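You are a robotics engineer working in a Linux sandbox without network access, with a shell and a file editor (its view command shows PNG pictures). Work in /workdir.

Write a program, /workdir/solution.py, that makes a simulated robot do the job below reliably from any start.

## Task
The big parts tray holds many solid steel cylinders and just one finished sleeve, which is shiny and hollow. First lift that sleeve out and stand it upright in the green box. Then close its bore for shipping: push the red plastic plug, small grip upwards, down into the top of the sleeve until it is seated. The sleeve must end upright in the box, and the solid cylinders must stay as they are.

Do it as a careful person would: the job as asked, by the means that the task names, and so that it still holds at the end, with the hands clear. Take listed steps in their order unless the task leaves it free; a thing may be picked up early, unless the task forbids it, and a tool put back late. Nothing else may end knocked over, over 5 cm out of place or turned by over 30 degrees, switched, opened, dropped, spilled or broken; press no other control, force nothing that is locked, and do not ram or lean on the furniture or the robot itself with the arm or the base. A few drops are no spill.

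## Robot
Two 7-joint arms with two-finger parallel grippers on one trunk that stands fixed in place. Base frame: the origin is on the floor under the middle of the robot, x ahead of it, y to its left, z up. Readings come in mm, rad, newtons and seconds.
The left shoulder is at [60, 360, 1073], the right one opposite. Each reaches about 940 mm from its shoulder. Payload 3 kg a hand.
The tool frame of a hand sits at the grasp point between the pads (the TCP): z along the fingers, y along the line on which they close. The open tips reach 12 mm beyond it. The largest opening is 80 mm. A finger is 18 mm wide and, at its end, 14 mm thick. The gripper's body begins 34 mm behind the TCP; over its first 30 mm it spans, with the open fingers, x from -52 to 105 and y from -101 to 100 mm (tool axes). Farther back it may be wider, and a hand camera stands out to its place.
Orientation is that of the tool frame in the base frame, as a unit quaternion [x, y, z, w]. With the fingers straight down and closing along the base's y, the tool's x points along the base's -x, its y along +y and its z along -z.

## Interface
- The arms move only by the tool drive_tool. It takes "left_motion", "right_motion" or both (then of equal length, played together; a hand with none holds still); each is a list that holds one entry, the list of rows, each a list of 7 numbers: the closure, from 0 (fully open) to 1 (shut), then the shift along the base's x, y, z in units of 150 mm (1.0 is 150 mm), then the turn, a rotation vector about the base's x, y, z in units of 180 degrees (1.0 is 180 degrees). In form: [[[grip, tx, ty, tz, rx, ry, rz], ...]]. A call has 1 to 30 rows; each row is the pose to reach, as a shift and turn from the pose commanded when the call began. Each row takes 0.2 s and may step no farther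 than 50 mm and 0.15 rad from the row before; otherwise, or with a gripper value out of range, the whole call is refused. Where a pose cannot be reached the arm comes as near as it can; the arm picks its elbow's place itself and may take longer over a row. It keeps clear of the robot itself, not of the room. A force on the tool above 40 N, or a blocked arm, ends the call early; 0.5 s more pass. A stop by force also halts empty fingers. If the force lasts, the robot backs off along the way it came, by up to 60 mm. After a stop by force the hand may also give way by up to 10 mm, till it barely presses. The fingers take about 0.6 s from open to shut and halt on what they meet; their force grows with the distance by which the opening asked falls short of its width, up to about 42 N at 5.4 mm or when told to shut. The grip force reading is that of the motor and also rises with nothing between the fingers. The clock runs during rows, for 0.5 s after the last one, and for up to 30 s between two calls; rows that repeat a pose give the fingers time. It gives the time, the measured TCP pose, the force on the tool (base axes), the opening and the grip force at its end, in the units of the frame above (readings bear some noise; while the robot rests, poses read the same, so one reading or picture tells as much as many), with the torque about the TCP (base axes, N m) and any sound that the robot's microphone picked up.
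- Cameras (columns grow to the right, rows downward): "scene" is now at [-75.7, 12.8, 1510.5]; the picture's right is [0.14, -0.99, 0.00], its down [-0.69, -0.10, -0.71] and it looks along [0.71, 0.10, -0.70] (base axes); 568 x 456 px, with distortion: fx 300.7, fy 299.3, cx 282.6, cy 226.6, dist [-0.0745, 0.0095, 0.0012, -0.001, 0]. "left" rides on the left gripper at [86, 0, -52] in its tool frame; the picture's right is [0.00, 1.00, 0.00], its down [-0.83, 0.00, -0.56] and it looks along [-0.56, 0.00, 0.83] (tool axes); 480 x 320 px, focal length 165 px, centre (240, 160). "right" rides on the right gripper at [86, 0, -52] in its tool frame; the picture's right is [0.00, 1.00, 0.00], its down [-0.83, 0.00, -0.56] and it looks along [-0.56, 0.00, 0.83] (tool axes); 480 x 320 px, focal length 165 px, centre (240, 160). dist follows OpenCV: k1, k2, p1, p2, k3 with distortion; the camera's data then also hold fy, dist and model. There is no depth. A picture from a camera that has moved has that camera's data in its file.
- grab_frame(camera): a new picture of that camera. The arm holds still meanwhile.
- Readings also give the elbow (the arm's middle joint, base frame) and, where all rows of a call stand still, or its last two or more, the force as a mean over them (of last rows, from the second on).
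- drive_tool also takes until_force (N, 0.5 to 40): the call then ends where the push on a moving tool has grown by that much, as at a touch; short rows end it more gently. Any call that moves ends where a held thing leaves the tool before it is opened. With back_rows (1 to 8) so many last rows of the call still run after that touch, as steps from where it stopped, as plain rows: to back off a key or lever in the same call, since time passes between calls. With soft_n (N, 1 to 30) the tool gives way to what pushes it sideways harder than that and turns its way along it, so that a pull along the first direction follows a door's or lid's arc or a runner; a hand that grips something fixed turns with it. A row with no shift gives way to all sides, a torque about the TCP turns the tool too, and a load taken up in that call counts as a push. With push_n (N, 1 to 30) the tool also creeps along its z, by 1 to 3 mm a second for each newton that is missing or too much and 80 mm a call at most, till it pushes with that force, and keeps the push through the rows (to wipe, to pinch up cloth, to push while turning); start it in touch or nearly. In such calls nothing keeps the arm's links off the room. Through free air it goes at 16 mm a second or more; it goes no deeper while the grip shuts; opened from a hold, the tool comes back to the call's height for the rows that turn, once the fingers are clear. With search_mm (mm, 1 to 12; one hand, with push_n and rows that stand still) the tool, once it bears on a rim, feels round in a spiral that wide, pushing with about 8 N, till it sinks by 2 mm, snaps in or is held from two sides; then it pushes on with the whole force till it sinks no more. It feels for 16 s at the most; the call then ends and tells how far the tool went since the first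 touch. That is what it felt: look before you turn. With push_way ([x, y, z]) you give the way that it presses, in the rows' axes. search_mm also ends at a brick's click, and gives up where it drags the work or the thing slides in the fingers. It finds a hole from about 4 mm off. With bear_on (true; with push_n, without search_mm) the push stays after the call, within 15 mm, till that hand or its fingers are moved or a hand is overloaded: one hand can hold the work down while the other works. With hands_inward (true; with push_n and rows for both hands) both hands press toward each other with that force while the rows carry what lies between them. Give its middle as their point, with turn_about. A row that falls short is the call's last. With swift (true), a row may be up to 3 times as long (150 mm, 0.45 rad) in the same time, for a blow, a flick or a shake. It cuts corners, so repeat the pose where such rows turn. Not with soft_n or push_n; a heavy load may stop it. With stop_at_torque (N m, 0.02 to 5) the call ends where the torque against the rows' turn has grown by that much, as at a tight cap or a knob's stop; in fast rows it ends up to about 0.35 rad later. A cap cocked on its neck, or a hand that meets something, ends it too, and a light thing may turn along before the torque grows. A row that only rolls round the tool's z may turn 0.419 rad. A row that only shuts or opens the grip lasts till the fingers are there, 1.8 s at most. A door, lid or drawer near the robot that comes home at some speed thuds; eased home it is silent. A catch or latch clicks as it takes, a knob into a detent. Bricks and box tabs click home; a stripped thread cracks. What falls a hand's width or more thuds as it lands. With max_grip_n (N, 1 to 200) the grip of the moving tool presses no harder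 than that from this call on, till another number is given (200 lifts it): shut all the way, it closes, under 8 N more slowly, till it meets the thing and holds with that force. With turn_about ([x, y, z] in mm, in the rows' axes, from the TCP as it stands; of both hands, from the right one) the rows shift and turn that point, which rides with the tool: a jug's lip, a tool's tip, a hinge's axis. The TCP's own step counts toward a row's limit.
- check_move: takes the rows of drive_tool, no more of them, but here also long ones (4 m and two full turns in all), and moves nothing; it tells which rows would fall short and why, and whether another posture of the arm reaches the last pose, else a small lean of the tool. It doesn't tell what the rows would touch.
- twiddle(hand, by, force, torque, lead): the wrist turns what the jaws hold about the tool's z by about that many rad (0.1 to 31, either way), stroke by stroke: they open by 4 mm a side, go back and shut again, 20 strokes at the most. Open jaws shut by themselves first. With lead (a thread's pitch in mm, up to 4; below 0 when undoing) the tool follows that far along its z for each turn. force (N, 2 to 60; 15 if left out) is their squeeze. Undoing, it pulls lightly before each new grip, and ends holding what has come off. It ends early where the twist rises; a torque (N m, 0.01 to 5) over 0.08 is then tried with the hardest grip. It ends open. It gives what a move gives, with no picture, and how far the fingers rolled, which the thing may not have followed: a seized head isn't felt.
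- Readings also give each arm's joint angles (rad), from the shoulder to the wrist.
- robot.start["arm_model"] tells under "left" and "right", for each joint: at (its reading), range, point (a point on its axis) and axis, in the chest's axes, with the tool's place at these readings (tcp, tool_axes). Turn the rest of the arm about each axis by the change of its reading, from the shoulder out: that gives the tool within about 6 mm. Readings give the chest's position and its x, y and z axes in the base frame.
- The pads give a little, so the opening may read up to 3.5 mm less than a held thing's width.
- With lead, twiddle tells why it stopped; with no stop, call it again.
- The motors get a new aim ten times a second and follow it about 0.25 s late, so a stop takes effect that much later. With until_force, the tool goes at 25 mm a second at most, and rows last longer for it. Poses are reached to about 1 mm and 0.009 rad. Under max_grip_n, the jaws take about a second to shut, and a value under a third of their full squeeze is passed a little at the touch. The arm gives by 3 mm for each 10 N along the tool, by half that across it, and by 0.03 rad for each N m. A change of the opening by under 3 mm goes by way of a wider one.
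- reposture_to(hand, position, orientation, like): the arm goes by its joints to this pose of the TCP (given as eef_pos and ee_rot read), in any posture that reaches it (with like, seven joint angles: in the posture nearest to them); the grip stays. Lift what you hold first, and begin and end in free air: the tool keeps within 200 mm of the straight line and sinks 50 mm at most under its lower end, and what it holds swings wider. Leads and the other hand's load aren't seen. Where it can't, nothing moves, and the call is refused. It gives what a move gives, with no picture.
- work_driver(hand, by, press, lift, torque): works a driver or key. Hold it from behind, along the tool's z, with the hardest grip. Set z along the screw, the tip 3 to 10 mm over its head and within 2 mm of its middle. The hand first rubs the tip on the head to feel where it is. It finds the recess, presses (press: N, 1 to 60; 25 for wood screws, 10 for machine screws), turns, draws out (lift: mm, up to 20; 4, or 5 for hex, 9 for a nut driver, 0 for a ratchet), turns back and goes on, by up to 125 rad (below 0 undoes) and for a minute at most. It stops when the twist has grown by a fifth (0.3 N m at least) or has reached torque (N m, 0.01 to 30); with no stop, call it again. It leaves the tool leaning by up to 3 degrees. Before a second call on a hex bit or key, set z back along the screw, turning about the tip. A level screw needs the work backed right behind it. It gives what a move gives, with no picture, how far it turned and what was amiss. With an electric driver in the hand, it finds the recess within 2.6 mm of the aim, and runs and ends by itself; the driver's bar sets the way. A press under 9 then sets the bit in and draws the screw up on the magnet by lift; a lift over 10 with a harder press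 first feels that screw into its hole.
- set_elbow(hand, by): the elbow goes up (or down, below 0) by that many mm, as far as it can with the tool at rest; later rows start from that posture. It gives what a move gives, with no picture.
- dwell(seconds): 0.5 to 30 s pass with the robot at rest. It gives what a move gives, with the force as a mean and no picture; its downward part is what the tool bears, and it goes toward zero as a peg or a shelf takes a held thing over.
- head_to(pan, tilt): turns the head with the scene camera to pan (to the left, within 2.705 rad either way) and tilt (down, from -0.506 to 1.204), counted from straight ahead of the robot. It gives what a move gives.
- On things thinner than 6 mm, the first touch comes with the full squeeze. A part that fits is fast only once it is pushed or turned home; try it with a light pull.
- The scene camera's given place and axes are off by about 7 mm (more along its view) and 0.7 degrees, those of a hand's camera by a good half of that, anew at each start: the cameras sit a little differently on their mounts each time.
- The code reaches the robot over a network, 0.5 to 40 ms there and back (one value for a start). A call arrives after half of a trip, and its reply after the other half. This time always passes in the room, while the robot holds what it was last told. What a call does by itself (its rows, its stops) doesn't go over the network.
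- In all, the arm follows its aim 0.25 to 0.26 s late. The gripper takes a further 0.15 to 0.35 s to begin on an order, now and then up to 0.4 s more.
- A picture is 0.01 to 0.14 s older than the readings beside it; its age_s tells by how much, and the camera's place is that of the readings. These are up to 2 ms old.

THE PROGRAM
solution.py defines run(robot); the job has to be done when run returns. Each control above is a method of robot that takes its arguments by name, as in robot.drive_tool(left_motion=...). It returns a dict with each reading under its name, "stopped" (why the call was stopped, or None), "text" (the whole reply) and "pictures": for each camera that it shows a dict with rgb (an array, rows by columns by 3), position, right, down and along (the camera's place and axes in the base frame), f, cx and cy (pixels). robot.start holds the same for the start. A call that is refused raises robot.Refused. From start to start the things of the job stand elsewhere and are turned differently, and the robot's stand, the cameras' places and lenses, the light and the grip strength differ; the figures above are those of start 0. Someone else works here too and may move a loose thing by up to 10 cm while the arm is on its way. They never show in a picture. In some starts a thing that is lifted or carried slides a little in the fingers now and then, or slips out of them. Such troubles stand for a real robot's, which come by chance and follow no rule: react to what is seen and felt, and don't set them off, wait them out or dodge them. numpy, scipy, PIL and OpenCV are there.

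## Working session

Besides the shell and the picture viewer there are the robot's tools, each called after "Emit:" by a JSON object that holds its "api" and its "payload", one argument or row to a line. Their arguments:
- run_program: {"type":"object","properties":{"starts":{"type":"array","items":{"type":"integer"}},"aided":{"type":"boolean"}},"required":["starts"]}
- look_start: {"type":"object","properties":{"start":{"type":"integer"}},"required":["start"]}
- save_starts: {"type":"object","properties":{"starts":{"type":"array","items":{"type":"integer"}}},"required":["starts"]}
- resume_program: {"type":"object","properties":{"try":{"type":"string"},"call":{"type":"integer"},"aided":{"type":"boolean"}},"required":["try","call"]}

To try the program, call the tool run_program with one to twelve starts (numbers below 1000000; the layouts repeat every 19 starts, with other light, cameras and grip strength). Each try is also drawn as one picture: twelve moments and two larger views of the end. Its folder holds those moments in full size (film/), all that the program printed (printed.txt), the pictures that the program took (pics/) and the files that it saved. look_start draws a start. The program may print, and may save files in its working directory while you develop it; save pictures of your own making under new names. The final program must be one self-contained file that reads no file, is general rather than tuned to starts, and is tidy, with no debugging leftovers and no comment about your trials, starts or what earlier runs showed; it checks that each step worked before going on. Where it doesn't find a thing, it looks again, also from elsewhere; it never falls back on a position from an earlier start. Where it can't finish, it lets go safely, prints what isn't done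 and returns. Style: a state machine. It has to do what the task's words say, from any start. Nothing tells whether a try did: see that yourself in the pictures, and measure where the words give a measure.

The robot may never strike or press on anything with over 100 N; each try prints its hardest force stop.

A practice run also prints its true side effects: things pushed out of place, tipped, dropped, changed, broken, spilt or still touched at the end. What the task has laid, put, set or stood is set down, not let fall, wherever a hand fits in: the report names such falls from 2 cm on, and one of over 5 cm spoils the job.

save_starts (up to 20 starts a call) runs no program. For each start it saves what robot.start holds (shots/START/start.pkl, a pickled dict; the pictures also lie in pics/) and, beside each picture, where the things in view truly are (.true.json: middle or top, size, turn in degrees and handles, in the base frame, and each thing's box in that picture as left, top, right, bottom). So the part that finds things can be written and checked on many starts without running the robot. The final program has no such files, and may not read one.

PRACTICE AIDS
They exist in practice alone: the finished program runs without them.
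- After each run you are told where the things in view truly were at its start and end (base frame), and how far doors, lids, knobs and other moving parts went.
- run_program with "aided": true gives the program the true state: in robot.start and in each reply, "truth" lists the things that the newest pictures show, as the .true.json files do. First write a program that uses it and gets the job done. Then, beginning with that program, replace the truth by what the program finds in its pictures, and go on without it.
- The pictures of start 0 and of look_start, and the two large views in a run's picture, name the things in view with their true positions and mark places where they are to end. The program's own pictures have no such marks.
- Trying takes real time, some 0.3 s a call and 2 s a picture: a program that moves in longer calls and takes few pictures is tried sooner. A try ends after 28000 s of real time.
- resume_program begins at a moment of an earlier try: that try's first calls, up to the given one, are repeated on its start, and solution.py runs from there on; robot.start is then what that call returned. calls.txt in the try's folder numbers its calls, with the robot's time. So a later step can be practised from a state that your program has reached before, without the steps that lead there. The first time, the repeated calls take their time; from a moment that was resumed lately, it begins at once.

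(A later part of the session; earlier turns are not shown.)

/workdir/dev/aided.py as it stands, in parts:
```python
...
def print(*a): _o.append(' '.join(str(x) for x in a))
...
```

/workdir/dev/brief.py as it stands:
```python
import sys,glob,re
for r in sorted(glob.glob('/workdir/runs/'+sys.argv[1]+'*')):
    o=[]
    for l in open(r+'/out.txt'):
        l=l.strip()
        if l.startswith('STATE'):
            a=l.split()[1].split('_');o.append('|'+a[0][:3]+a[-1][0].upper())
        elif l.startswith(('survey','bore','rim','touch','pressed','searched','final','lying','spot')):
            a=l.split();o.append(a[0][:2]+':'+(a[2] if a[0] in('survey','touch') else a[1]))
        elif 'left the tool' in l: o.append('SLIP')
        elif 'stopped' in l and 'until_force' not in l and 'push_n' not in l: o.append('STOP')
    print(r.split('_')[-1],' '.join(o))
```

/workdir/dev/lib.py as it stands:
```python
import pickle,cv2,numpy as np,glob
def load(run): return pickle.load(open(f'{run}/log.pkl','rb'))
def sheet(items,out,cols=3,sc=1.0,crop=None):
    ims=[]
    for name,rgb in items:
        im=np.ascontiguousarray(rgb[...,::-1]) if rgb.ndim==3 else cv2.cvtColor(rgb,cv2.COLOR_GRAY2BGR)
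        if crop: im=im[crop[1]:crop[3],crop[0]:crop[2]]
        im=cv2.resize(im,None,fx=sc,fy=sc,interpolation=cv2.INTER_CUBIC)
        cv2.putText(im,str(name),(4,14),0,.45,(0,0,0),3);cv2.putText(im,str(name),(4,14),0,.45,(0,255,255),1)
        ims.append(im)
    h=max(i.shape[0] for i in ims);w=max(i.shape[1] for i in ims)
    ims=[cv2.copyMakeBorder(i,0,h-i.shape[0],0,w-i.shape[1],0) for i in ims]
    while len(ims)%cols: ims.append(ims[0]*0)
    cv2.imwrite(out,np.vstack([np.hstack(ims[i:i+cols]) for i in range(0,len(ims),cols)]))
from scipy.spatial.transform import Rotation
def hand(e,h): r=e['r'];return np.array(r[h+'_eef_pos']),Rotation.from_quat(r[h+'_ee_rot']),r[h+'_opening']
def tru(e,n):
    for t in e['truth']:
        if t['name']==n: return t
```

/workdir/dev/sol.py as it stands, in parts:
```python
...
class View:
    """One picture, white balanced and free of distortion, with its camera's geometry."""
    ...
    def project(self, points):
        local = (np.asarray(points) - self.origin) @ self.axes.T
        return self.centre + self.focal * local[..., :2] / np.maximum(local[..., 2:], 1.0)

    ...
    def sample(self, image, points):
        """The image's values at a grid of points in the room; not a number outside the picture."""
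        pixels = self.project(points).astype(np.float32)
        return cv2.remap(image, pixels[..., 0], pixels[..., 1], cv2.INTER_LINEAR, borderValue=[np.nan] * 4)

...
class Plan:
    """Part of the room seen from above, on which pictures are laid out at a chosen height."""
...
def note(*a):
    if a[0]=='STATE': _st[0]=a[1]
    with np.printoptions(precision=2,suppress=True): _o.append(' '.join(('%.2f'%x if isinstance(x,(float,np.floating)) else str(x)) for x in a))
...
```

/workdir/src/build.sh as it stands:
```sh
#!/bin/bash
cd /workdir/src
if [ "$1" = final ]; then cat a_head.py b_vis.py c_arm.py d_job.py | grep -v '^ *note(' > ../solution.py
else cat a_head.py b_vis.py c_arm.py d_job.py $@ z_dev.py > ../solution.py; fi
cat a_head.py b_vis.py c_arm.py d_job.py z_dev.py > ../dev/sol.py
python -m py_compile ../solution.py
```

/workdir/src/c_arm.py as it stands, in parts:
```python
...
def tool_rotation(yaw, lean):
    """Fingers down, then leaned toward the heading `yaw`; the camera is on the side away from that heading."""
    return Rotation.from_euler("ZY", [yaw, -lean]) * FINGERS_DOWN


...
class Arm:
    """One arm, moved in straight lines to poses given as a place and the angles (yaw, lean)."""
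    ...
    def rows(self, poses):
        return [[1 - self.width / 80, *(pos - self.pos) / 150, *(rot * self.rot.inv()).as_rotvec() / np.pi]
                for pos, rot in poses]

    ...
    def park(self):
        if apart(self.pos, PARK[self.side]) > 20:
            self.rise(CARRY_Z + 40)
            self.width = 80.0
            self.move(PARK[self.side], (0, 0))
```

Emit:
{"api": "run_program", "payload": {
  "starts": [6,7,8,10,13,15,16,19,20,22,24,28],
  "aided": true
}}

```text
start 6: the program ran to its end; ended at 79 s after 51 calls; force stops 0; side effects: none; picture: runs/012_start6/film.png
truly, at the start (base frame, mm): turned sleeve middle [742.0, -365.0, 769.0], turned -175.0 degrees; pass box top [497.0, 43.0, 739.0], turned 49.0 degrees; bore plug middle [669.0, 349.0, 753.0], turned -71.0 degrees; sleeve bore top [742.0, -365.0, 780.0], turned 101.0 degrees; parts box middle [497.0, 43.0, 762.0], turned 49.0 degrees; steel blank middle [767.0, 169.0, 765.0], turned 123.0 degrees; steel blank middle [767.0, 277.0, 765.0], turned -68.0 degrees; steel blank middle [766.0, 98.0, 765.0], turned 153.0 degrees; steel blank middle [766.0, -11.0, 765.0], turned -166.0 degrees; steel blank middle [874.0, 168.0, 765.0], turned -58.0 degrees; steel blank middle [874.0, 277.0, 765.0], turned -100.0 degrees; steel blank middle [875.0, 99.0, 765.0], turned -33.0 degrees; steel blank middle [767.0, -79.0, 765.0], turned 84.0 degrees; steel blank middle [875.0, -10.0, 765.0], turned 91.0 degrees; steel blank middle [940.0, 169.0, 765.0], turned 119.0 degrees; steel blank middle [940.0, 276.0, 765.0], turned 49.0 degrees
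truly, at the end (base frame, mm): turned sleeve middle [496.0, 42.0, 768.0], turned 142.0 degrees; pass box top [497.0, 43.0, 739.0], turned 49.0 degrees; bore plug middle [678.0, 316.0, 749.0], turned -79.0 degrees; sleeve bore top [496.0, 42.0, 779.0], turned 58.0 degrees; parts scale tare button middle [749.0, 575.0, 754.0], slid to -0.0 (shut 0.0, open 2.0); steel blank middle [767.0, 277.0, 765.0], turned -68.0 degrees
truly, parts that move: parts scale tare button slides from 0 (shut) to 2 (open) mm: -0 at the start, -0 to -0 on the way, -0 at the end
Not done: the plug is not seated in the sleeve.

start 7: the program ran to its end; ended at 82 s after 51 calls; force stops 0; side effects: none; picture: runs/012_start7/film.png
truly, at the start (base frame, mm): turned sleeve middle [765.0, -348.0, 764.0], turned 174.0 degrees; pass box top [563.0, 143.0, 739.0], turned 159.0 degrees; bore plug middle [534.0, 273.0, 753.0], turned 31.0 degrees; sleeve bore top [765.0, -348.0, 775.0], turned 91.0 degrees; parts box middle [563.0, 143.0, 762.0], turned 159.0 degrees; steel blank middle [767.0, 119.0, 765.0], turned 123.0 degrees; steel blank middle [766.0, 48.0, 765.0], turned 153.0 degrees; steel blank middle [767.0, 227.0, 765.0], turned -68.0 degrees; steel blank middle [766.0, -61.0, 765.0], turned -166.0 degrees
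truly, at the end (base frame, mm): turned sleeve middle [564.0, 143.0, 768.0], turned 174.0 degrees; pass box top [563.0, 143.0, 739.0], turned 159.0 degrees; bore plug middle [564.0, 143.0, 797.0], turned 86.0 degrees; sleeve bore top [564.0, 143.0, 779.0], turned 91.0 degrees; parts scale tare button middle [749.0, 525.0, 754.0], slid to -0.0 (shut 0.0, open 2.0); parts box middle [563.0, 143.0, 762.0], turned 159.0 degrees
truly, parts that move: parts scale tare button slides from 0 (shut) to 2 (open) mm: -0 at the start, -0 to -0 on the way, -0 at the end

start 8: the program ran to its end; ended at 86 s after 69 calls; force stops 0; side effects: none; picture: runs/012_start8/film.png
truly, at the start (base frame, mm): turned sleeve middle [745.0, -207.0, 764.0], turned -3.0 degrees; pass box top [470.0, 255.0, 739.0], turned -121.0 degrees; bore plug middle [636.0, 245.0, 753.0], turned 143.0 degrees; sleeve bore top [745.0, -207.0, 775.0], turned -87.0 degrees; parts box middle [470.0, 255.0, 762.0], turned -121.0 degrees; steel blank middle [717.0, 327.0, 765.0], turned -68.0 degrees; steel blank middle [717.0, 219.0, 765.0], turned 123.0 degrees; steel blank middle [716.0, 149.0, 765.0], turned 153.0 degrees; steel blank middle [824.0, 327.0, 765.0], turned -100.0 degrees; steel blank middle [717.0, -29.0, 765.0], turned 84.0 degrees; steel blank middle [825.0, 218.0, 765.0], turned -58.0 degrees; steel blank middle [891.0, -210.0, 765.0], turned 130.0 degrees; steel blank middle [716.0, 39.0, 765.0], turned -166.0 degrees; steel blank middle [825.0, 149.0, 765.0], turned -33.0 degrees; steel blank middle [891.0, -317.0, 765.0], turned -89.0 degrees; steel blank middle [892.0, -139.0, 765.0], turned 5.0 degrees
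truly, at the end (base frame, mm): turned sleeve middle [469.0, 254.0, 768.0], turned -3.0 degrees; pass box top [470.0, 255.0, 739.0], turned -121.0 degrees; bore plug middle [578.0, 286.0, 753.0], turned 142.0 degrees; sleeve bore top [469.0, 254.0, 779.0], turned -87.0 degrees; parts box middle [470.0, 255.0, 762.0], turned -121.0 degrees; parts scale tare button middle [699.0, 625.0, 754.0], slid to -0.0 (shut 0.0, open 2.0); steel blank middle [717.0, 327.0, 765.0], turned -68.0 degrees; steel blank middle [717.0, 219.0, 765.0], turned 123.0 degrees
truly, parts that move: parts scale tare button slides from 0 (shut) to 2 (open) mm: -0 at the start, -0 to -0 on the way, -0 at the end
Stopping: the step approach_plug keeps failing.
Not done: the plug is not seated in the sleeve.

start 10: the program ran to its end; ended at 53 s after 28 calls; force stops 0; side effects: sleeve tipped; picture: runs/012_start10/film.png
truly, at the start (base frame, mm): turned sleeve middle [744.0, -174.0, 764.0], turned 146.0 degrees; pass box top [380.0, 81.0, 739.0], turned -171.0 degrees; bore plug middle [538.0, 246.0, 753.0], turned 141.0 degrees; sleeve bore top [744.0, -174.0, 775.0], turned 62.0 degrees; steel blank middle [667.0, 169.0, 765.0], turned 123.0 degrees; steel blank middle [667.0, 277.0, 765.0], turned -68.0 degrees; steel blank middle [666.0, 99.0, 765.0], turned 153.0 degrees; steel blank middle [774.0, 168.0, 765.0], turned -58.0 degrees; steel blank middle [774.0, 277.0, 765.0], turned -100.0 degrees; steel blank middle [775.0, 99.0, 765.0], turned -33.0 degrees; steel blank middle [666.0, -11.0, 765.0], turned -166.0 degrees; parts box middle [380.0, 81.0, 762.0], turned -171.0 degrees; steel blank middle [840.0, 169.0, 765.0], turned 119.0 degrees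; steel blank middle [840.0, 276.0, 765.0], turned 49.0 degrees; steel blank middle [841.0, 99.0, 765.0], turned -144.0 degrees; steel blank middle [775.0, -10.0, 765.0], turned 91.0 degrees
truly, at the end (base frame, mm): turned sleeve middle [488.0, 28.0, 752.0], turned 117.0 degrees; pass box top [380.0, 81.0, 739.0], turned -171.0 degrees; bore plug middle [538.0, 246.0, 753.0], turned 141.0 degrees; sleeve bore top [478.0, 23.0, 752.0], turned 117.0 degrees; steel blank middle [667.0, 277.0, 765.0], turned -68.0 degrees; parts scale middle [735.0, 630.0, 744.0], turned -90.0 degrees; steel blank middle [774.0, 277.0, 765.0], turned -100.0 degrees; steel blank middle [841.0, -367.0, 765.0], turned -89.0 degrees; steel blank middle [841.0, -438.0, 765.0], turned -33.0 degrees
truly, parts that move: parts scale tare button slides from 0 (shut) to 2 (open) mm: -0 at the start, -0 to -0 on the way, -0 at the end; comparator zero button slides from 0 (shut) to 4 (open) mm: -0 at the start, -0 to -0 on the way, -0 at the end; comparator power button slides from 0 (shut) to 4 (open) mm: -0 at the start, -0 to -0 on the way, -0 at the end; comparator head slides from 0 (shut) to 42 (open) mm: 0.3 at the start, 0.3 to 0.3 on the way, 0.3 at the end
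The sleeve is out of reach.
Not done: the sleeve does not stand in the green box.
Not done: the plug is not seated in the sleeve.

start 13: the program ran to its end; ended at 68 s after 46 calls; force stops 0; side effects: sleeve tipped; picture: runs/012_start13/film.png
truly, at the start (base frame, mm): turned sleeve middle [685.0, -341.0, 764.0], turned -54.0 degrees; pass box top [452.0, 84.0, 739.0], turned -102.0 degrees; bore plug middle [526.0, 267.0, 753.0], turned 62.0 degrees; sleeve bore top [685.0, -341.0, 775.0], turned -137.0 degrees; parts box middle [452.0, 84.0, 762.0], turned -102.0 degrees; steel blank middle [667.0, 169.0, 765.0], turned 123.0 degrees; steel blank middle [666.0, 99.0, 765.0], turned 153.0 degrees; steel blank middle [667.0, 277.0, 765.0], turned -68.0 degrees; steel blank middle [667.0, -79.0, 765.0], turned 84.0 degrees; steel blank middle [666.0, -11.0, 765.0], turned -166.0 degrees; steel blank middle [774.0, 168.0, 765.0], turned -58.0 degrees; steel blank middle [775.0, 99.0, 765.0], turned -33.0 degrees; steel blank middle [774.0, 277.0, 765.0], turned -100.0 degrees; steel blank middle [775.0, -81.0, 765.0], turned 173.0 degrees; steel blank middle [841.0, -260.0, 765.0], turned 130.0 degrees; steel blank middle [775.0, -10.0, 765.0], turned 91.0 degrees
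truly, at the end (base frame, mm): turned sleeve middle [708.0, -164.0, 752.0], turned -90.0 degrees; pass box top [452.0, 84.0, 739.0], turned -102.0 degrees; bore plug middle [526.0, 267.0, 753.0], turned 62.0 degrees; sleeve bore top [719.0, -164.0, 752.0], turned -90.0 degrees; steel blank middle [667.0, 277.0, 765.0], turned -68.0 degrees; parts scale middle [735.0, 630.0, 744.0], turned -90.0 degrees; steel blank middle [774.0, 277.0, 765.0], turned -100.0 degrees; steel blank middle [667.0, 169.0, 765.0], turned 123.0 degrees
truly, parts that move: parts scale tare button slides from 0 (shut) to 2 (open) mm: -0 at the start, -0 to -0 on the way, -0 at the end; comparator zero button slides from 0 (shut) to 4 (open) mm: -0 at the start, -0 to -0 on the way, -0 at the end; comparator power button slides from 0 (shut) to 4 (open) mm: -0 at the start, -0 to -0 on the way, -0 at the end
The sleeve is out of reach.
Not done: the sleeve does not stand in the green box.
Not done: the plug is not seated in the sleeve.

start 15: the program ran to its end; ended at 84 s after 69 calls; force stops 0; side effects: sleeve tipped; sleeve was dropped, not set down; turned sleeve was let fall 10 cm into its place; picture: runs/012_start15/film.png
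truly, at the start (base frame, mm): turned sleeve middle [749.0, -262.0, 764.0], turned -66.0 degrees; pass box top [485.0, 95.0, 739.0], turned 95.0 degrees; bore plug middle [493.0, 267.0, 753.0], turned -71.0 degrees; sleeve bore top [749.0, -262.0, 775.0], turned -150.0 degrees; steel blank middle [717.0, 169.0, 765.0], turned 123.0 degrees; steel blank middle [717.0, 277.0, 765.0], turned -68.0 degrees; steel blank middle [716.0, 99.0, 765.0], turned 153.0 degrees; parts box middle [485.0, 95.0, 762.0], turned 95.0 degrees; steel blank middle [824.0, 169.0, 765.0], turned -58.0 degrees; steel blank middle [824.0, 278.0, 765.0], turned -100.0 degrees; steel blank middle [825.0, 99.0, 765.0], turned -33.0 degrees; steel blank middle [716.0, -10.0, 765.0], turned -166.0 degrees; steel blank middle [890.0, 170.0, 765.0], turned 119.0 degrees; steel blank middle [890.0, 276.0, 765.0], turned 49.0 degrees; steel blank middle [891.0, 99.0, 765.0], turned -144.0 degrees; steel blank middle [825.0, -10.0, 765.0], turned 91.0 degrees
truly, at the end (base frame, mm): turned sleeve middle [751.0, -186.0, 752.0], turned -79.0 degrees; pass box top [485.0, 95.0, 739.0], turned 95.0 degrees; bore plug middle [493.0, 267.0, 753.0], turned -71.0 degrees; sleeve bore top [762.0, -184.0, 752.0], turned -79.0 degrees; steel blank middle [717.0, 277.0, 765.0], turned -68.0 degrees; parts scale middle [785.0, 630.0, 744.0], turned -90.0 degrees
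truly, parts that move: parts scale tare button slides from 0 (shut) to 2 (open) mm: -0 at the start, -0 to -0 on the way, -0 at the end
Stopping: the step approach_sleeve keeps failing.
Not done: the sleeve does not stand in the green box.
Not done: the plug is not seated in the sleeve.

start 16: the program ran to its end; ended at 84 s after 59 calls; force stops 0; side effects: none; picture: runs/012_start16/film.png
truly, at the start (base frame, mm): turned sleeve middle [773.0, -209.0, 769.0], turned -141.0 degrees; pass box top [458.0, 23.0, 739.0], turned 59.0 degrees; bore plug middle [478.0, 421.0, 753.0], turned -108.0 degrees; sleeve bore top [773.0, -209.0, 780.0], turned 136.0 degrees; steel blank middle [717.0, 277.0, 765.0], turned -68.0 degrees; steel blank middle [717.0, 169.0, 765.0], turned 123.0 degrees; steel blank middle [716.0, 99.0, 765.0], turned 153.0 degrees; steel blank middle [824.0, 278.0, 765.0], turned -100.0 degrees; steel blank middle [824.0, 169.0, 765.0], turned -58.0 degrees; parts box middle [458.0, 23.0, 762.0], turned 59.0 degrees; steel blank middle [825.0, 99.0, 765.0], turned -33.0 degrees; steel blank middle [717.0, -79.0, 765.0], turned 84.0 degrees; steel blank middle [890.0, 276.0, 765.0], turned 49.0 degrees; steel blank middle [716.0, -10.0, 765.0], turned -166.0 degrees; steel blank middle [890.0, 170.0, 765.0], turned 119.0 degrees; parts scale tare button middle [699.0, 575.0, 754.0], slid to -0.0 (shut 0.0, open 2.0)
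truly, at the end (base frame, mm): turned sleeve middle [461.0, 21.0, 768.0], turned -137.0 degrees; pass box top [458.0, 23.0, 739.0], turned 59.0 degrees; bore plug middle [461.0, 21.0, 797.0], turned -112.0 degrees; sleeve bore top [461.0, 21.0, 779.0], turned 140.0 degrees; steel blank middle [717.0, 277.0, 765.0], turned -68.0 degrees; parts scale middle [785.0, 630.0, 744.0], turned -90.0 degrees
truly, parts that move: parts scale tare button slides from 0 (shut) to 2 (open) mm: -0 at the start, -0 to -0 on the way, -0 at the end

start 19: the program ran to its end; ended at 75 s after 49 calls; force stops 0; side effects: none; picture: runs/012_start19/film.png
truly, at the start (base frame, mm): turned sleeve middle [690.0, -233.0, 769.0], turned -88.0 degrees; pass box top [529.0, 46.0, 739.0], turned 106.0 degrees; bore plug middle [351.0, 190.0, 753.0], turned 3.0 degrees; sleeve bore top [690.0, -233.0, 780.0], turned -172.0 degrees; steel blank middle [667.0, 169.0, 765.0], turned 123.0 degrees; steel blank middle [666.0, 99.0, 765.0], turned 153.0 degrees; parts box middle [529.0, 46.0, 762.0], turned 106.0 degrees; steel blank middle [667.0, 277.0, 765.0], turned -68.0 degrees; steel blank middle [666.0, -10.0, 765.0], turned -166.0 degrees; steel blank middle [774.0, 169.0, 765.0], turned -58.0 degrees; steel blank middle [775.0, 99.0, 765.0], turned -33.0 degrees; steel blank middle [774.0, 278.0, 765.0], turned -100.0 degrees; steel blank middle [667.0, -79.0, 765.0], turned 84.0 degrees; steel blank middle [775.0, -10.0, 765.0], turned 91.0 degrees; steel blank middle [840.0, 170.0, 765.0], turned 119.0 degrees; steel blank middle [841.0, 99.0, 765.0], turned -144.0 degrees
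truly, at the end (base frame, mm): turned sleeve middle [530.0, 47.0, 768.0], turned -88.0 degrees; pass box top [529.0, 46.0, 739.0], turned 106.0 degrees; bore plug middle [530.0, 48.0, 797.0], turned 4.0 degrees; sleeve bore top [530.0, 47.0, 779.0], turned -171.0 degrees; steel blank middle [667.0, 277.0, 765.0], turned -68.0 degrees; parts scale middle [735.0, 630.0, 744.0], turned -90.0 degrees; steel blank middle [774.0, 278.0, 765.0], turned -100.0 degrees; steel blank middle [841.0, -367.0, 765.0], turned -89.0 degrees; steel blank middle [842.0, -437.0, 765.0], turned -33.0 degrees; steel blank middle [667.0, 169.0, 765.0], turned 123.0 degrees
truly, parts that move: parts scale tare button slides from 0 (shut) to 2 (open) mm: -0 at the start, -0 to -0 on the way, -0 at the end

start 20: the program ran to its end; ended at 80 s after 50 calls; force stops 0; side effects: none; picture: runs/012_start20/film.png
truly, at the start (base frame, mm): turned sleeve middle [776.0, -413.0, 764.0], turned -23.0 degrees; pass box top [592.0, -44.0, 739.0], turned -10.0 degrees; bore plug middle [508.0, 93.0, 753.0], turned -90.0 degrees; sleeve bore top [776.0, -413.0, 775.0], turned -106.0 degrees; steel blank middle [717.0, -129.0, 765.0], turned 84.0 degrees; parts box middle [592.0, -44.0, 762.0], turned -10.0 degrees; steel blank middle [716.0, -61.0, 765.0], turned -166.0 degrees; steel blank middle [891.0, -417.0, 765.0], turned -89.0 degrees; steel blank middle [891.0, -310.0, 765.0], turned 130.0 degrees; steel blank middle [825.0, -131.0, 765.0], turned 173.0 degrees; steel blank middle [891.0, -488.0, 765.0], turned -33.0 degrees; steel blank middle [892.0, -239.0, 765.0], turned 5.0 degrees; steel blank middle [716.0, 49.0, 765.0], turned 153.0 degrees
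truly, at the end (base frame, mm): turned sleeve middle [594.0, -44.0, 768.0], turned -22.0 degrees; pass box top [592.0, -44.0, 739.0], turned -10.0 degrees; bore plug middle [595.0, -44.0, 797.0], turned -64.0 degrees; sleeve bore top [594.0, -44.0, 779.0], turned -106.0 degrees; parts scale middle [785.0, 580.0, 744.0], turned -90.0 degrees; steel blank middle [717.0, 227.0, 765.0], turned -68.0 degrees; steel blank middle [717.0, -129.0, 765.0], turned 84.0 degrees; setting master middle [710.0, 760.0, 765.0], turned 180.0 degrees
truly, parts that move: parts scale tare button slides from 0 (shut) to 2 (open) mm: -0 at the start, -0 to -0 on the way, -0 at the end

start 22: the program ran to its end; ended at 74 s after 65 calls; force stops 0; side effects: sleeve tipped; picture: runs/012_start22/film.png
truly, at the start (base frame, mm): turned sleeve middle [749.0, -317.0, 764.0], turned 156.0 degrees; pass box top [472.0, 113.0, 739.0], turned -138.0 degrees; bore plug middle [581.0, 289.0, 753.0], turned -2.0 degrees; sleeve bore top [749.0, -317.0, 775.0], turned 72.0 degrees; parts box middle [472.0, 113.0, 762.0], turned -138.0 degrees; steel blank middle [666.0, 149.0, 765.0], turned 153.0 degrees; steel blank middle [667.0, 219.0, 765.0], turned 123.0 degrees; steel blank middle [666.0, 39.0, 765.0], turned -166.0 degrees; steel blank middle [667.0, 327.0, 765.0], turned -68.0 degrees; steel blank middle [667.0, -29.0, 765.0], turned 84.0 degrees; steel blank middle [775.0, 149.0, 765.0], turned -33.0 degrees; steel blank middle [775.0, 218.0, 765.0], turned -58.0 degrees; steel blank middle [841.0, -317.0, 765.0], turned -89.0 degrees; steel blank middle [775.0, 40.0, 765.0], turned 91.0 degrees; steel blank middle [842.0, -388.0, 765.0], turned -33.0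 degrees; steel blank middle [841.0, -210.0, 765.0], turned 130.0 degrees
truly, at the end (base frame, mm): turned sleeve middle [666.0, -134.0, 755.0], turned -164.0 degrees; pass box top [472.0, 113.0, 739.0], turned -138.0 degrees; bore plug middle [581.0, 289.0, 753.0], turned -2.0 degrees; sleeve bore top [664.0, -123.0, 754.0], turned 5.0 degrees; steel blank middle [667.0, 327.0, 765.0], turned -68.0 degrees; steel blank middle [667.0, 219.0, 765.0], turned 123.0 degrees; steel blank middle [774.0, 327.0, 765.0], turned -100.0 degrees; parts scale middle [735.0, 680.0, 744.0], turned -90.0 degrees; steel blank middle [842.0, -388.0, 765.0], turned -33.0 degrees
truly, parts that move: parts scale tare button slides from 0 (shut) to 2 (open) mm: -0 at the start, -0 to -0 on the way, -0 at the end
Stopping: the step approach_sleeve keeps failing.
Not done: the sleeve does not stand in the green box.
Not done: the plug is not seated in the sleeve.

start 24: the program ran to its end; ended at 42 s after 26 calls; force stops 0; side effects: sleeve tipped; sleeve was dropped, not set down; turned sleeve was let fall 8 cm into its place; picture: runs/012_start24/film.png
truly, at the start (base frame, mm): turned sleeve middle [797.0, -208.0, 769.0], turned 170.0 degrees; pass box top [449.0, 260.0, 739.0], turned 108.0 degrees; bore plug middle [596.0, 337.0, 753.0], turned -57.0 degrees; sleeve bore top [797.0, -208.0, 780.0], turned 86.0 degrees; steel blank middle [717.0, -79.0, 765.0], turned 84.0 degrees; steel blank middle [717.0, 277.0, 765.0], turned -68.0 degrees; steel blank middle [717.0, 169.0, 765.0], turned 123.0 degrees; steel blank middle [716.0, 99.0, 765.0], turned 153.0 degrees; steel blank middle [716.0, -11.0, 765.0], turned -166.0 degrees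; parts box middle [449.0, 260.0, 762.0], turned 108.0 degrees; steel blank middle [825.0, -81.0, 765.0], turned 173.0 degrees; steel blank middle [824.0, 277.0, 765.0], turned -100.0 degrees; steel blank middle [824.0, 168.0, 765.0], turned -58.0 degrees; steel blank middle [892.0, -189.0, 765.0], turned 5.0 degrees; steel blank middle [891.0, -260.0, 765.0], turned 130.0 degrees; steel blank middle [825.0, 99.0, 765.0], turned -33.0 degrees
truly, at the end (base frame, mm): turned sleeve middle [772.0, -125.0, 752.0], turned -14.0 degrees; pass box top [449.0, 260.0, 739.0], turned 108.0 degrees; bore plug middle [596.0, 337.0, 753.0], turned -57.0 degrees; sleeve bore top [774.0, -114.0, 752.0], turned 166.0 degrees; parts box middle [449.0, 260.0, 762.0], turned 108.0 degrees; steel blank middle [717.0, 277.0, 765.0], turned -68.0 degrees; parts scale middle [785.0, 630.0, 744.0], turned -90.0 degrees
truly, parts that move: parts scale tare button slides from 0 (shut) to 2 (open) mm: -0 at the start, -0 to -0 on the way, -0 at the end; comparator zero button slides from 0 (shut) to 4 (open) mm: -0 at the start, -0 to -0 on the way, -0 at the end; comparator power button slides from 0 (shut) to 4 (open) mm: -0 at the start, -0 to -0 on the way, -0 at the end; comparator head slides from 0 (shut) to 42 (open) mm: 0.3 at the start, 0.3 to 0.3 on the way, 0.3 at the end
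The sleeve is out of reach.
Not done: the sleeve does not stand in the green box.
Not done: the plug is not seated in the sleeve.

start 28: the program ran to its end; ended at 77 s after 51 calls; force stops 0; side effects: none; picture: runs/012_start28/film.png
truly, at the start (base frame, mm): turned sleeve middle [680.0, -146.0, 764.0], turned 131.0 degrees; pass box top [512.0, 91.0, 739.0], turned -123.0 degrees; bore plug middle [421.0, 215.0, 753.0], turned -164.0 degrees; sleeve bore top [680.0, -146.0, 775.0], turned 47.0 degrees; steel blank middle [667.0, -79.0, 765.0], turned 84.0 degrees; steel blank middle [667.0, 277.0, 765.0], turned -68.0 degrees; steel blank middle [841.0, -260.0, 765.0], turned 130.0 degrees; steel blank middle [667.0, 169.0, 765.0], turned 123.0 degrees; steel blank middle [842.0, -189.0, 765.0], turned 5.0 degrees; steel blank middle [775.0, -81.0, 765.0], turned 173.0 degrees; steel blank middle [774.0, 277.0, 765.0], turned -100.0 degrees; steel blank middle [841.0, -367.0, 765.0], turned -89.0 degrees; steel blank middle [774.0, 168.0, 765.0], turned -58.0 degrees; steel blank middle [666.0, 99.0, 765.0], turned 153.0 degrees; steel blank middle [666.0, -11.0, 765.0], turned -166.0 degrees; steel blank middle [841.0, -80.0, 765.0], turned -32.0 degrees
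truly, at the end (base frame, mm): turned sleeve middle [515.0, 89.0, 768.0], turned 160.0 degrees; pass box top [512.0, 91.0, 739.0], turned -123.0 degrees; bore plug middle [515.0, 88.0, 797.0], turned -166.0 degrees; sleeve bore top [515.0, 89.0, 779.0], turned 77.0 degrees; steel blank middle [667.0, 277.0, 765.0], turned -68.0 degrees; parts scale middle [735.0, 630.0, 744.0], turned -90.0 degrees; steel blank middle [774.0, 277.0, 765.0], turned -100.0 degrees; steel blank middle [841.0, -367.0, 765.0], turned -89.0 degrees; steel blank middle [841.0, -438.0, 765.0], turned -33.0 degrees
truly, parts that move: parts scale tare button slides from 0 (shut) to 2 (open) mm: -0 at the start, -0 to -0 on the way, -0 at the end
```

```bash
cd /workdir; python dev/brief.py 012
```

```text
start10 |staS |seaB |seaS su:0.45 su:0.49 |appS bo:0.54 |graS bo:0.63 |carS SLIP |seaS su:0.35 su:0.35 |appS bo:0.12 bo:0.66 bo:0.66 |graS |finF
start13 |staS |seaB |seaS su:0.54 su:0.51 |appS bo:0.47 |graS bo:0.14 |appS bo:-0.00 bo:0.38 bo:0.28 |graS bo:0.39 SLIP |seaS su:0.28 su:0.20 |appS bo:0.26 |graS bo:0.42 |carS SLIP |seaS su:0.22 su:0.32 |appS bo:0.15 bo:0.51 bo:0.42 |graS |finF
start15 |staS |seaB |seaS su:0.42 su:0.43 |appS bo:0.42 |graS bo:-0.03 |appS bo:-0.02 bo:0.35 bo:0.32 |graS bo:0.46 |carS SLIP |seaS su:0.18 su:0.16 su:0.16 su:0.16 su:0.16 |appS bo:0.21 |graS bo:0.12 |appS bo:0.23 |graS bo:0.12 |appS bo:0.22 |graS bo:0.13 |appS bo:0.23 |graS bo:0.12 |appS bo:0.23 |graS bo:0.14 |appS bo:0.24 |graS bo:0.14 |appS
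start16 |staS |seaB |seaS su:0.40 su:0.45 |appS bo:0.50 |graS bo:0.66 |carS |setD |cheS ri:0.62 |seaP |appP |graP |appP |graP |aimP ri:0.65 |insP to:17.42 pr:17.52 |cheP fi:2.29 |finF
start19 |staS |seaB |seaS su:0.44 su:0.47 |appS bo:0.69 |graS bo:0.60 |carS |setD |cheS ri:0.53 |seaP |appP |graP |aimP ri:0.67 |insP to:17.63 pr:17.72 |cheP fi:2.10 |finF
start20 |staS |seaB |seaS su:0.21 su:0.32 |appS bo:0.21 |graS bo:0.32 |carS |setD |cheS ri:0.48 |seaP |appP |graP |aimP ri:0.55 |insP to:15.99 pr:15.59 |cheP fi:2.24 |finF
start22 |staS |seaB |seaS su:0.44 su:0.44 |appS bo:0.48 |graS bo:0.54 |carS SLIP |seaS su:0.22 su:0.20 |appS bo:0.02 bo:0.30 bo:0.16 |graS bo:0.07 |appS bo:0.39 |graS bo:0.09 |appS bo:0.36 |graS bo:0.11 |appS bo:0.42 |graS bo:0.11 |appS bo:0.40 |graS bo:0.11 |appS bo:0.37 |graS bo:0.10 |appS bo:0.41 |graS bo:0.11 |appS
start24 |staS |seaB |seaS su:0.34 su:0.39 |appS bo:0.38 |graS bo:0.52 |carS SLIP |seaS su:0.16 su:0.25 |appS bo:0.06 bo:0.29 bo:0.29 |graS |finF
start28 |staS |seaB |seaS su:0.43 su:0.68 |appS bo:0.72 |graS bo:0.67 |carS |setD |cheS ri:0.56 |seaP |appP |graP |aimP ri:0.66 |insP to:18.32 pr:18.43 |cheP fi:3.19 |finF
start6 |staS |seaB |seaS su:0.45 su:0.51 |appS bo:0.58 |graS bo:0.93 |carS |setD |cheS ri:0.54 |seaP |appP |graP |appP |graP |aimP SLIP |seaP |appP |finF
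start7 |staS |seaB |seaS su:0.34 su:0.38 |appS bo:0.33 |graS bo:0.45 |carS |setD |cheS ri:0.48 |seaP |appP |graP |aimP ri:0.67 |insP to:18.44 pr:18.34 |cheP fi:1.83 |finF
start8 |staS |seaB |seaS su:0.39 su:0.38 |appS bo:0.38 |graS bo:0.45 |carS |setD |cheS ri:0.70 |seaP |appP |graP |appP |graP |appP |graP |appP |graP |appP |graP |appP |graP |appP |graP |appP |graP |appP
```

```bash
cd /workdir/runs; for s in 10 13 15 22 24 6; do echo == $s; grep -B3 -A1 "left the tool" 012_start$s/out.txt | grep -v STATE | cut -c1-175; done; grep -A14 "STATE grasp_plug" 012_start8/out.txt | sed -n 16,32p | cut -c1-150
```

```text
== 10
   21.2 r [743.1, -174.6, 864.3] [-0.0, 0.0, -0.0] F [-0.1, 0.7, -1.5] op 34.10  
   23.7 r [715.1, 25.4, 865.0] [0.0, -0.0, 0.0] F [0.0, -0.3, -3.5] op 34.10  
   26.9 r [435.0, 68.6, 867.2] [-0.0, 0.0, 0.0] F [-1.7, 0.2, 1.8] op 0.00  stopped in row 14 (right hand): the held thing left the tool; the commanded pose is now the measure
   29.0 r [436.9, 67.3, 866.6] [-0.0, 0.0, 0.0] F [0.0, 0.1, -0.9] op 50.10  
== 13
bore 0.39 [ 756.92 -335.65]
   22.9 r [757.2, -337.2, 779.0] [-0.0, 0.0, 0.0] F [0.5, 0.2, 0.5] op 56.00 {'until_force': 5} 
   24.8 r [757.1, -337.1, 779.0] [0.0, 0.0, 0.0] F [0.0, 1.3, -0.9] op 34.00  
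   27.2 r [757.8, -338.0, 864.4] [-0.0, 0.0, 0.0] F [0.1, 0.0, 0.7] op 0.00  stopped in row 7 (right hand): the held thing left the tool; the commanded pose is now the measure
   29.3 r [757.8, -338.0, 864.3] [-0.0, 0.0, 0.0] F [1.2, 0.3, 0.0] op 50.50  
--
   42.5 r [756.8, -343.1, 779.3] [0.0, 0.0, 0.0] F [0.1, 0.5, -0.7] op 34.00  
   44.5 r [755.7, -342.6, 864.3] [-0.0, 0.0, 0.0] F [-0.5, -0.6, -2.4] op 34.00  
   47.8 r [608.3, -70.8, 865.6] [-0.0, 0.0, 0.0] F [-0.8, 0.7, 0.0] op 0.10  stopped in row 14 (right hand): the held thing left the tool; the commanded pose is now the measur
   49.9 r [609.1, -71.3, 865.6] [-0.0, 0.0, 0.0] F [0.0, -0.2, 0.0] op 49.80  
== 15
   25.0 r [733.5, -349.9, 778.7] [0.0, 0.0, -0.0] F [0.2, 0.5, 0.7] op 34.30  
   26.9 r [732.2, -349.7, 864.7] [0.0, 0.0, 0.0] F [0.3, 0.2, -3.1] op 34.30  
   30.1 r [664.2, -76.0, 865.8] [0.0, 0.0, 0.0] F [-0.4, 0.9, 1.0] op 0.00  stopped in row 14 (right hand): the held thing left the tool; the commanded pose is now the measure
   32.1 r [665.1, -77.8, 865.7] [-0.0, -0.0, -0.0] F [-0.1, -0.1, 0.4] op 50.00  
== 22
   18.1 r [748.0, -315.1, 779.3] [0.0, 0.0, 0.0] F [-1.1, 0.2, -0.1] op 34.20  
   20.0 r [747.7, -317.1, 866.2] [0.0, 0.0, 0.0] F [0.0, -0.5, -2.9] op 34.20  
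   22.8 r [642.9, -102.0, 862.3] [0.0, 0.0, 0.0] F [0.5, 0.0, -0.1] op 0.00  stopped in row 12 (right hand): the held thing left the tool; the commanded pose is now the measur
   24.9 r [643.7, -102.0, 862.8] [-0.0, -0.0, 0.0] F [0.0, -0.4, 0.1] op 50.20  
== 24
   18.0 r [796.4, -205.1, 779.9] [0.0, 0.0, 0.0] F [-0.9, 0.0, 2.6] op 33.50  
   19.9 r [797.1, -206.0, 865.0] [0.0, 0.0, 0.0] F [0.4, -1.4, -2.8] op 33.50  
   22.4 r [676.4, -41.1, 864.2] [0.0, -0.0, 0.0] F [-0.7, 1.6, 0.3] op 0.00  stopped in row 10 (right hand): the held thing left the tool; the commanded pose is now the measur
   24.5 r [677.6, -43.4, 863.5] [-0.0, -0.0, 0.0] F [-0.1, 0.4, -0.2] op 49.40  
== 6
   61.3 l [670.2, 420.7, 771.3] [-14.0, 0.0, 0.0] F [-0.4, 0.4, 0.8] op 10.60  
   63.4 l [671.1, 419.7, 865.1] [-14.0, 0.0, -0.0] F [0.1, -0.1, -0.1] op 10.50  
   65.9 l [604.3, 216.4, 869.2] [-7.0, -0.0, -0.0] F [0.7, -2.4, 0.4] op 0.00  stopped in row 10 (left hand): the held thing left the tool; the commanded pose is now the measu
   pic 14 left [('eeve', [496.0, 42.0, 768.0], 0), ('plug', [678.0, 316.0, 749.0], 72), (' box', [497.0, 43.0, 762.0], 0)]
   56.8 l [598.9, 284.3, 880.7] [-0.0, -0.0, 0.0] F [-0.5, 0.0, 0.1] op 40.00  
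   pic 14 left [('eeve', [469.0, 254.0, 768.0], 0), ('plug', [578.0, 286.0, 753.0], 0), (' box', [470.0, 255.0, 762.0], 0)]
plug [Pose(foot=array([577.81, 285.53, 735.  ]), axis=array([0., 0., 1.]))]
STATE grasp_plug
   58.5 l [578.7, 287.4, 807.6] [14.0, 0.0, 0.0] F [-0.4, 0.7, -0.5] op 40.00  
   pic 15 left [('eeve', [469.0, 254.0, 768.0], 0), ('plug', [578.0, 286.0, 753.0], 0), (' box', [470.0, 255.0, 762.0], 0)]
plug []
   59.9 l [577.0, 286.9, 863.2] [14.0, 0.0, 0.0] F [0.2, -0.3, 0.1] op 40.00  
STATE approach_plug
   61.2 l [596.9, 286.4, 881.5] [-0.0, -0.0, 0.0] F [0.9, 0.2, 0.9] op 40.00  
   pic 16 left [('eeve', [469.0, 254.0, 768.0], 0), ('plug', [578.0, 286.0, 753.0], 0), (' box', [470.0, 255.0, 762.0], 0)]
plug [Pose(foot=array([578.13, 285.34, 735.  ]), axis=array([0., 0., 1.]))]
STATE grasp_plug
   63.0 l [579.5, 285.5, 806.9] [15.0, 0.0, 0.0] F [0.1, -0.1, -0.3] op 40.00  
   pic 17 left [('eeve', [469.0, 254.0, 768.0], 0), ('plug', [578.0, 286.0, 753.0], 0), (' box', [470.0, 255.0, 762.0], 0)]
plug [Pose(foot=array([589.7 , 294.4 , 759.06]), axis=array([-0.32, -0.78, -0.53]))]
   64.4 l [579.5, 284.3, 865.8] [14.0, 0.0, 0.0] F [0.2, -0.6, -0.4] op 40.00  
```

View /workdir/runs/012_start24/film.png

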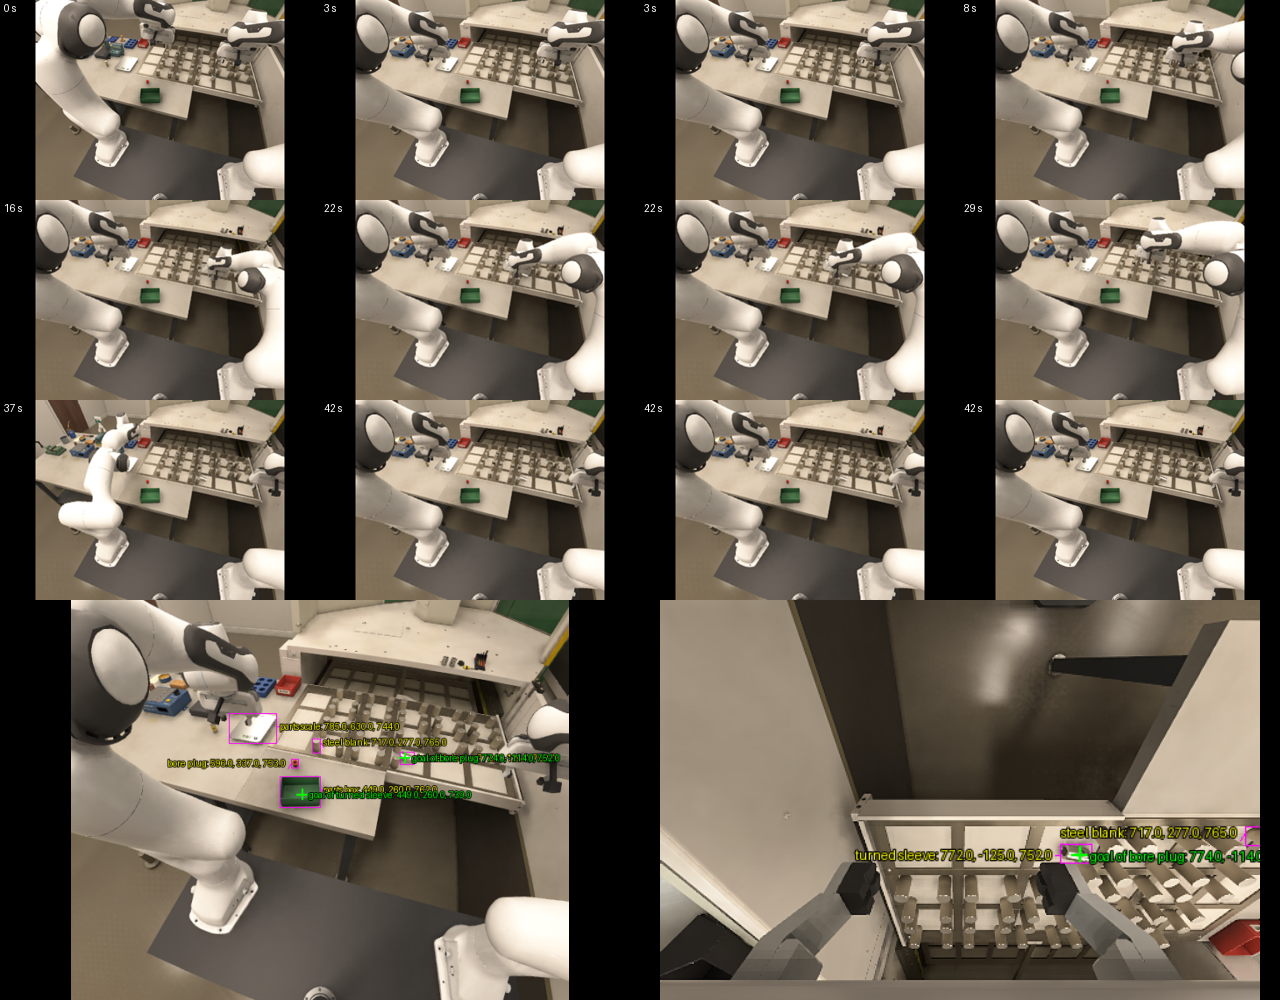

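```bash
cd /workdir/dev; ls ../runs/012_start24; cat > t10.py <<'E'
from lib import *
from sol import *
it=[]
for s in (10,13,15,22,24):
    L=load(f'../runs/012_start{s}');n=0
    for i,e in enumerate(L):
        t=tru(e,'turned sleeve')
        if t and t['tilt']>30 and e.get('cam') in('left','right') and n<6:
            v=View(e['pictures'][e['cam']]);c=np.array(t['centre']);p=v.project(c)
            if not(20<p[0]<460 and 20<p[1]<280): continue
            pl=Plan(c,70,.6);O=np.nan_to_num(v.sample(v.rgb,np.dstack([pl.xy,np.full(pl.xy.shape[:2],c[2])]))).clip(0,255).astype(np.uint8)
            it.append((f'{s} {i} {np.round(v.origin-c).astype(int).tolist()}',O));n+=1
    while len(it)%6: it.append(('',O*0))
sheet(it,'/tmp/a.png',cols=6)
import re
for s in (15,24,22):
    L=load(f'../runs/012_start{s}');print([e['r']['text'] for e in L if 'text' in e['r'] and e['r'].get('stopped')][:1])
E
python t10.py; grep -l "left the tool" ../runs/00[45]*/out.txt
```

```text
calls.txt
film
film.png
log.pkl
out.txt
pics
printed.txt
solution.py
[]
[]
[]
../runs/005_start25/out.txt
../runs/005_start27/out.txt
../runs/005_start32/out.txt
```

View /tmp/a.png

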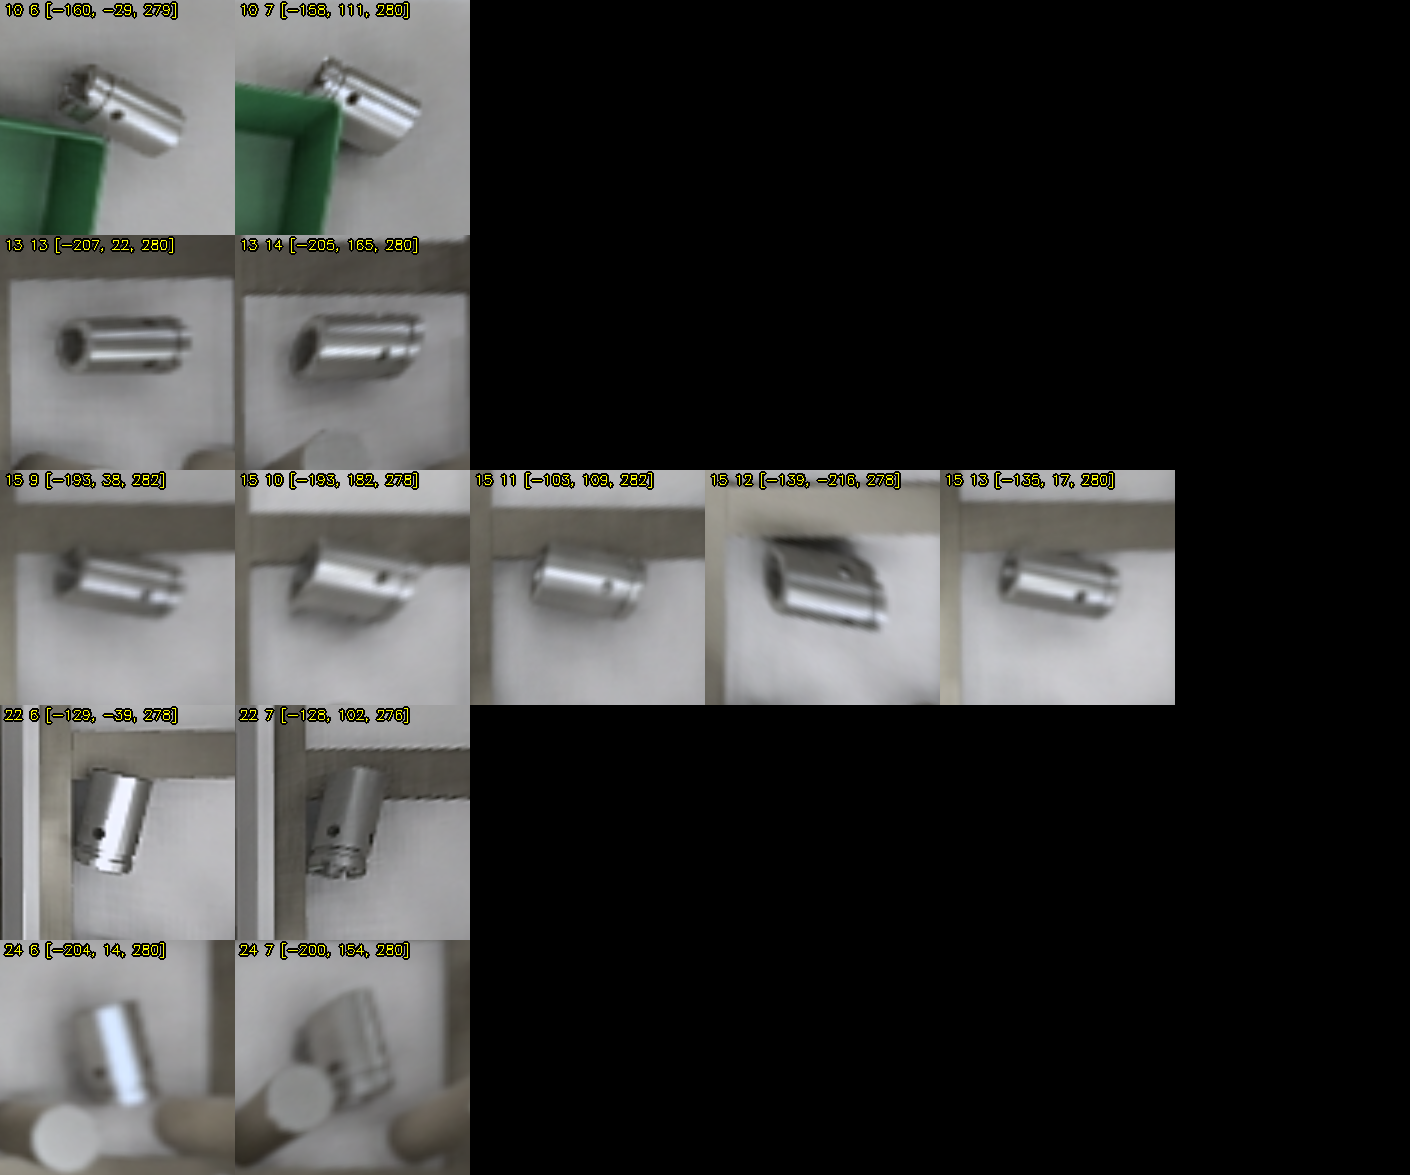

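```bash
cd /workdir; cat > src/p1.py <<'E'

def run(robot):
    for side,spots in (('right',[(690,-400),(690,-200),(790,-300),(400,30),(550,30),(450,200)]),('left',[(400,100),(550,150),(450,350),(620,350)])):
        a=Arm(robot,side)
        for o in ('left','right'):
            if o!=side: Arm(robot,o).park()
        for sp in spots:
            for lean in (-50,-70):
                out=''
                for yaw in range(-180,181,30) if side=='left' else range(-180,181,30):
                    y=np.radians(yaw);l=np.radians(lean);P=[]
                    hi=np.array([*sp,880.]);p0=a.pos
                    for k in np.linspace(.125,1,8): P.append((p0+(hi-p0)*k,tool_rotation(y*k,l*max(0,2*k-1)*.5)))
                    for k in (.67,.83,1): P.append((hi,tool_rotation(y,l*k)))
                    P.append((np.array([*sp,784.]),tool_rotation(y,l)))
                    t=robot.check_move(**{side+'_motion':[a.rows(P)]})['text']
                    out+=' %4s'%(str(yaw) if 'every row is in reach' in t else '.')
                note(side,sp,lean,out)
    note(t)
E
src/build.sh p1.py
```

```text
(no output)
```

Emit:
{"api": "run_program", "payload": {
  "starts": [0],
  "aided": true
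}}

```text
start 0: the program ran to its end; ended at 11 s after 262 calls; force stops 0; side effects: none; picture: runs/013_start0/film.png
truly, at the start (base frame, mm): turned sleeve middle [690.0, -233.0, 769.0], turned -88.0 degrees; pass box top [529.0, 46.0, 739.0], turned 106.0 degrees; bore plug middle [351.0, 190.0, 753.0], turned 3.0 degrees; sleeve bore top [690.0, -233.0, 780.0], turned -172.0 degrees; steel blank middle [667.0, 169.0, 765.0], turned 123.0 degrees; steel blank middle [666.0, 99.0, 765.0], turned 153.0 degrees; steel blank middle [667.0, 277.0, 765.0], turned -68.0 degrees; steel blank middle [774.0, 169.0, 765.0], turned -58.0 degrees; steel blank middle [775.0, 99.0, 765.0], turned -33.0 degrees; steel blank middle [666.0, -10.0, 765.0], turned -166.0 degrees; steel blank middle [774.0, 278.0, 765.0], turned -100.0 degrees; parts box middle [529.0, 46.0, 762.0], turned 106.0 degrees; steel blank middle [667.0, -79.0, 765.0], turned 84.0 degrees; steel blank middle [840.0, 170.0, 765.0], turned 119.0 degrees; steel blank middle [841.0, 99.0, 765.0], turned -144.0 degrees; steel blank middle [775.0, -10.0, 765.0], turned 91.0 degrees
truly, at the end (base frame, mm): turned sleeve middle [690.0, -233.0, 769.0], turned -88.0 degrees; pass box top [529.0, 46.0, 739.0], turned 106.0 degrees; bore plug middle [351.0, 190.0, 753.0], turned 3.0 degrees; sleeve bore top [690.0, -233.0, 780.0], turned -172.0 degrees; parts scale tare button middle [649.0, 575.0, 754.0], slid to -0.0 (shut 0.0, open 2.0); steel blank middle [667.0, 277.0, 765.0], turned -68.0 degrees; parts scale middle [735.0, 630.0, 744.0], turned -90.0 degrees; steel blank middle [774.0, 278.0, 765.0], turned -100.0 degrees; steel blank middle [841.0, -367.0, 765.0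], turned -89.0 degrees; steel blank middle [667.0, 169.0, 765.0], turned 123.0 degrees
truly, parts that move: parts scale tare button slides from 0 (shut) to 2 (open) mm: -0 at the start, -0 to -0 on the way, -0 at the end
```

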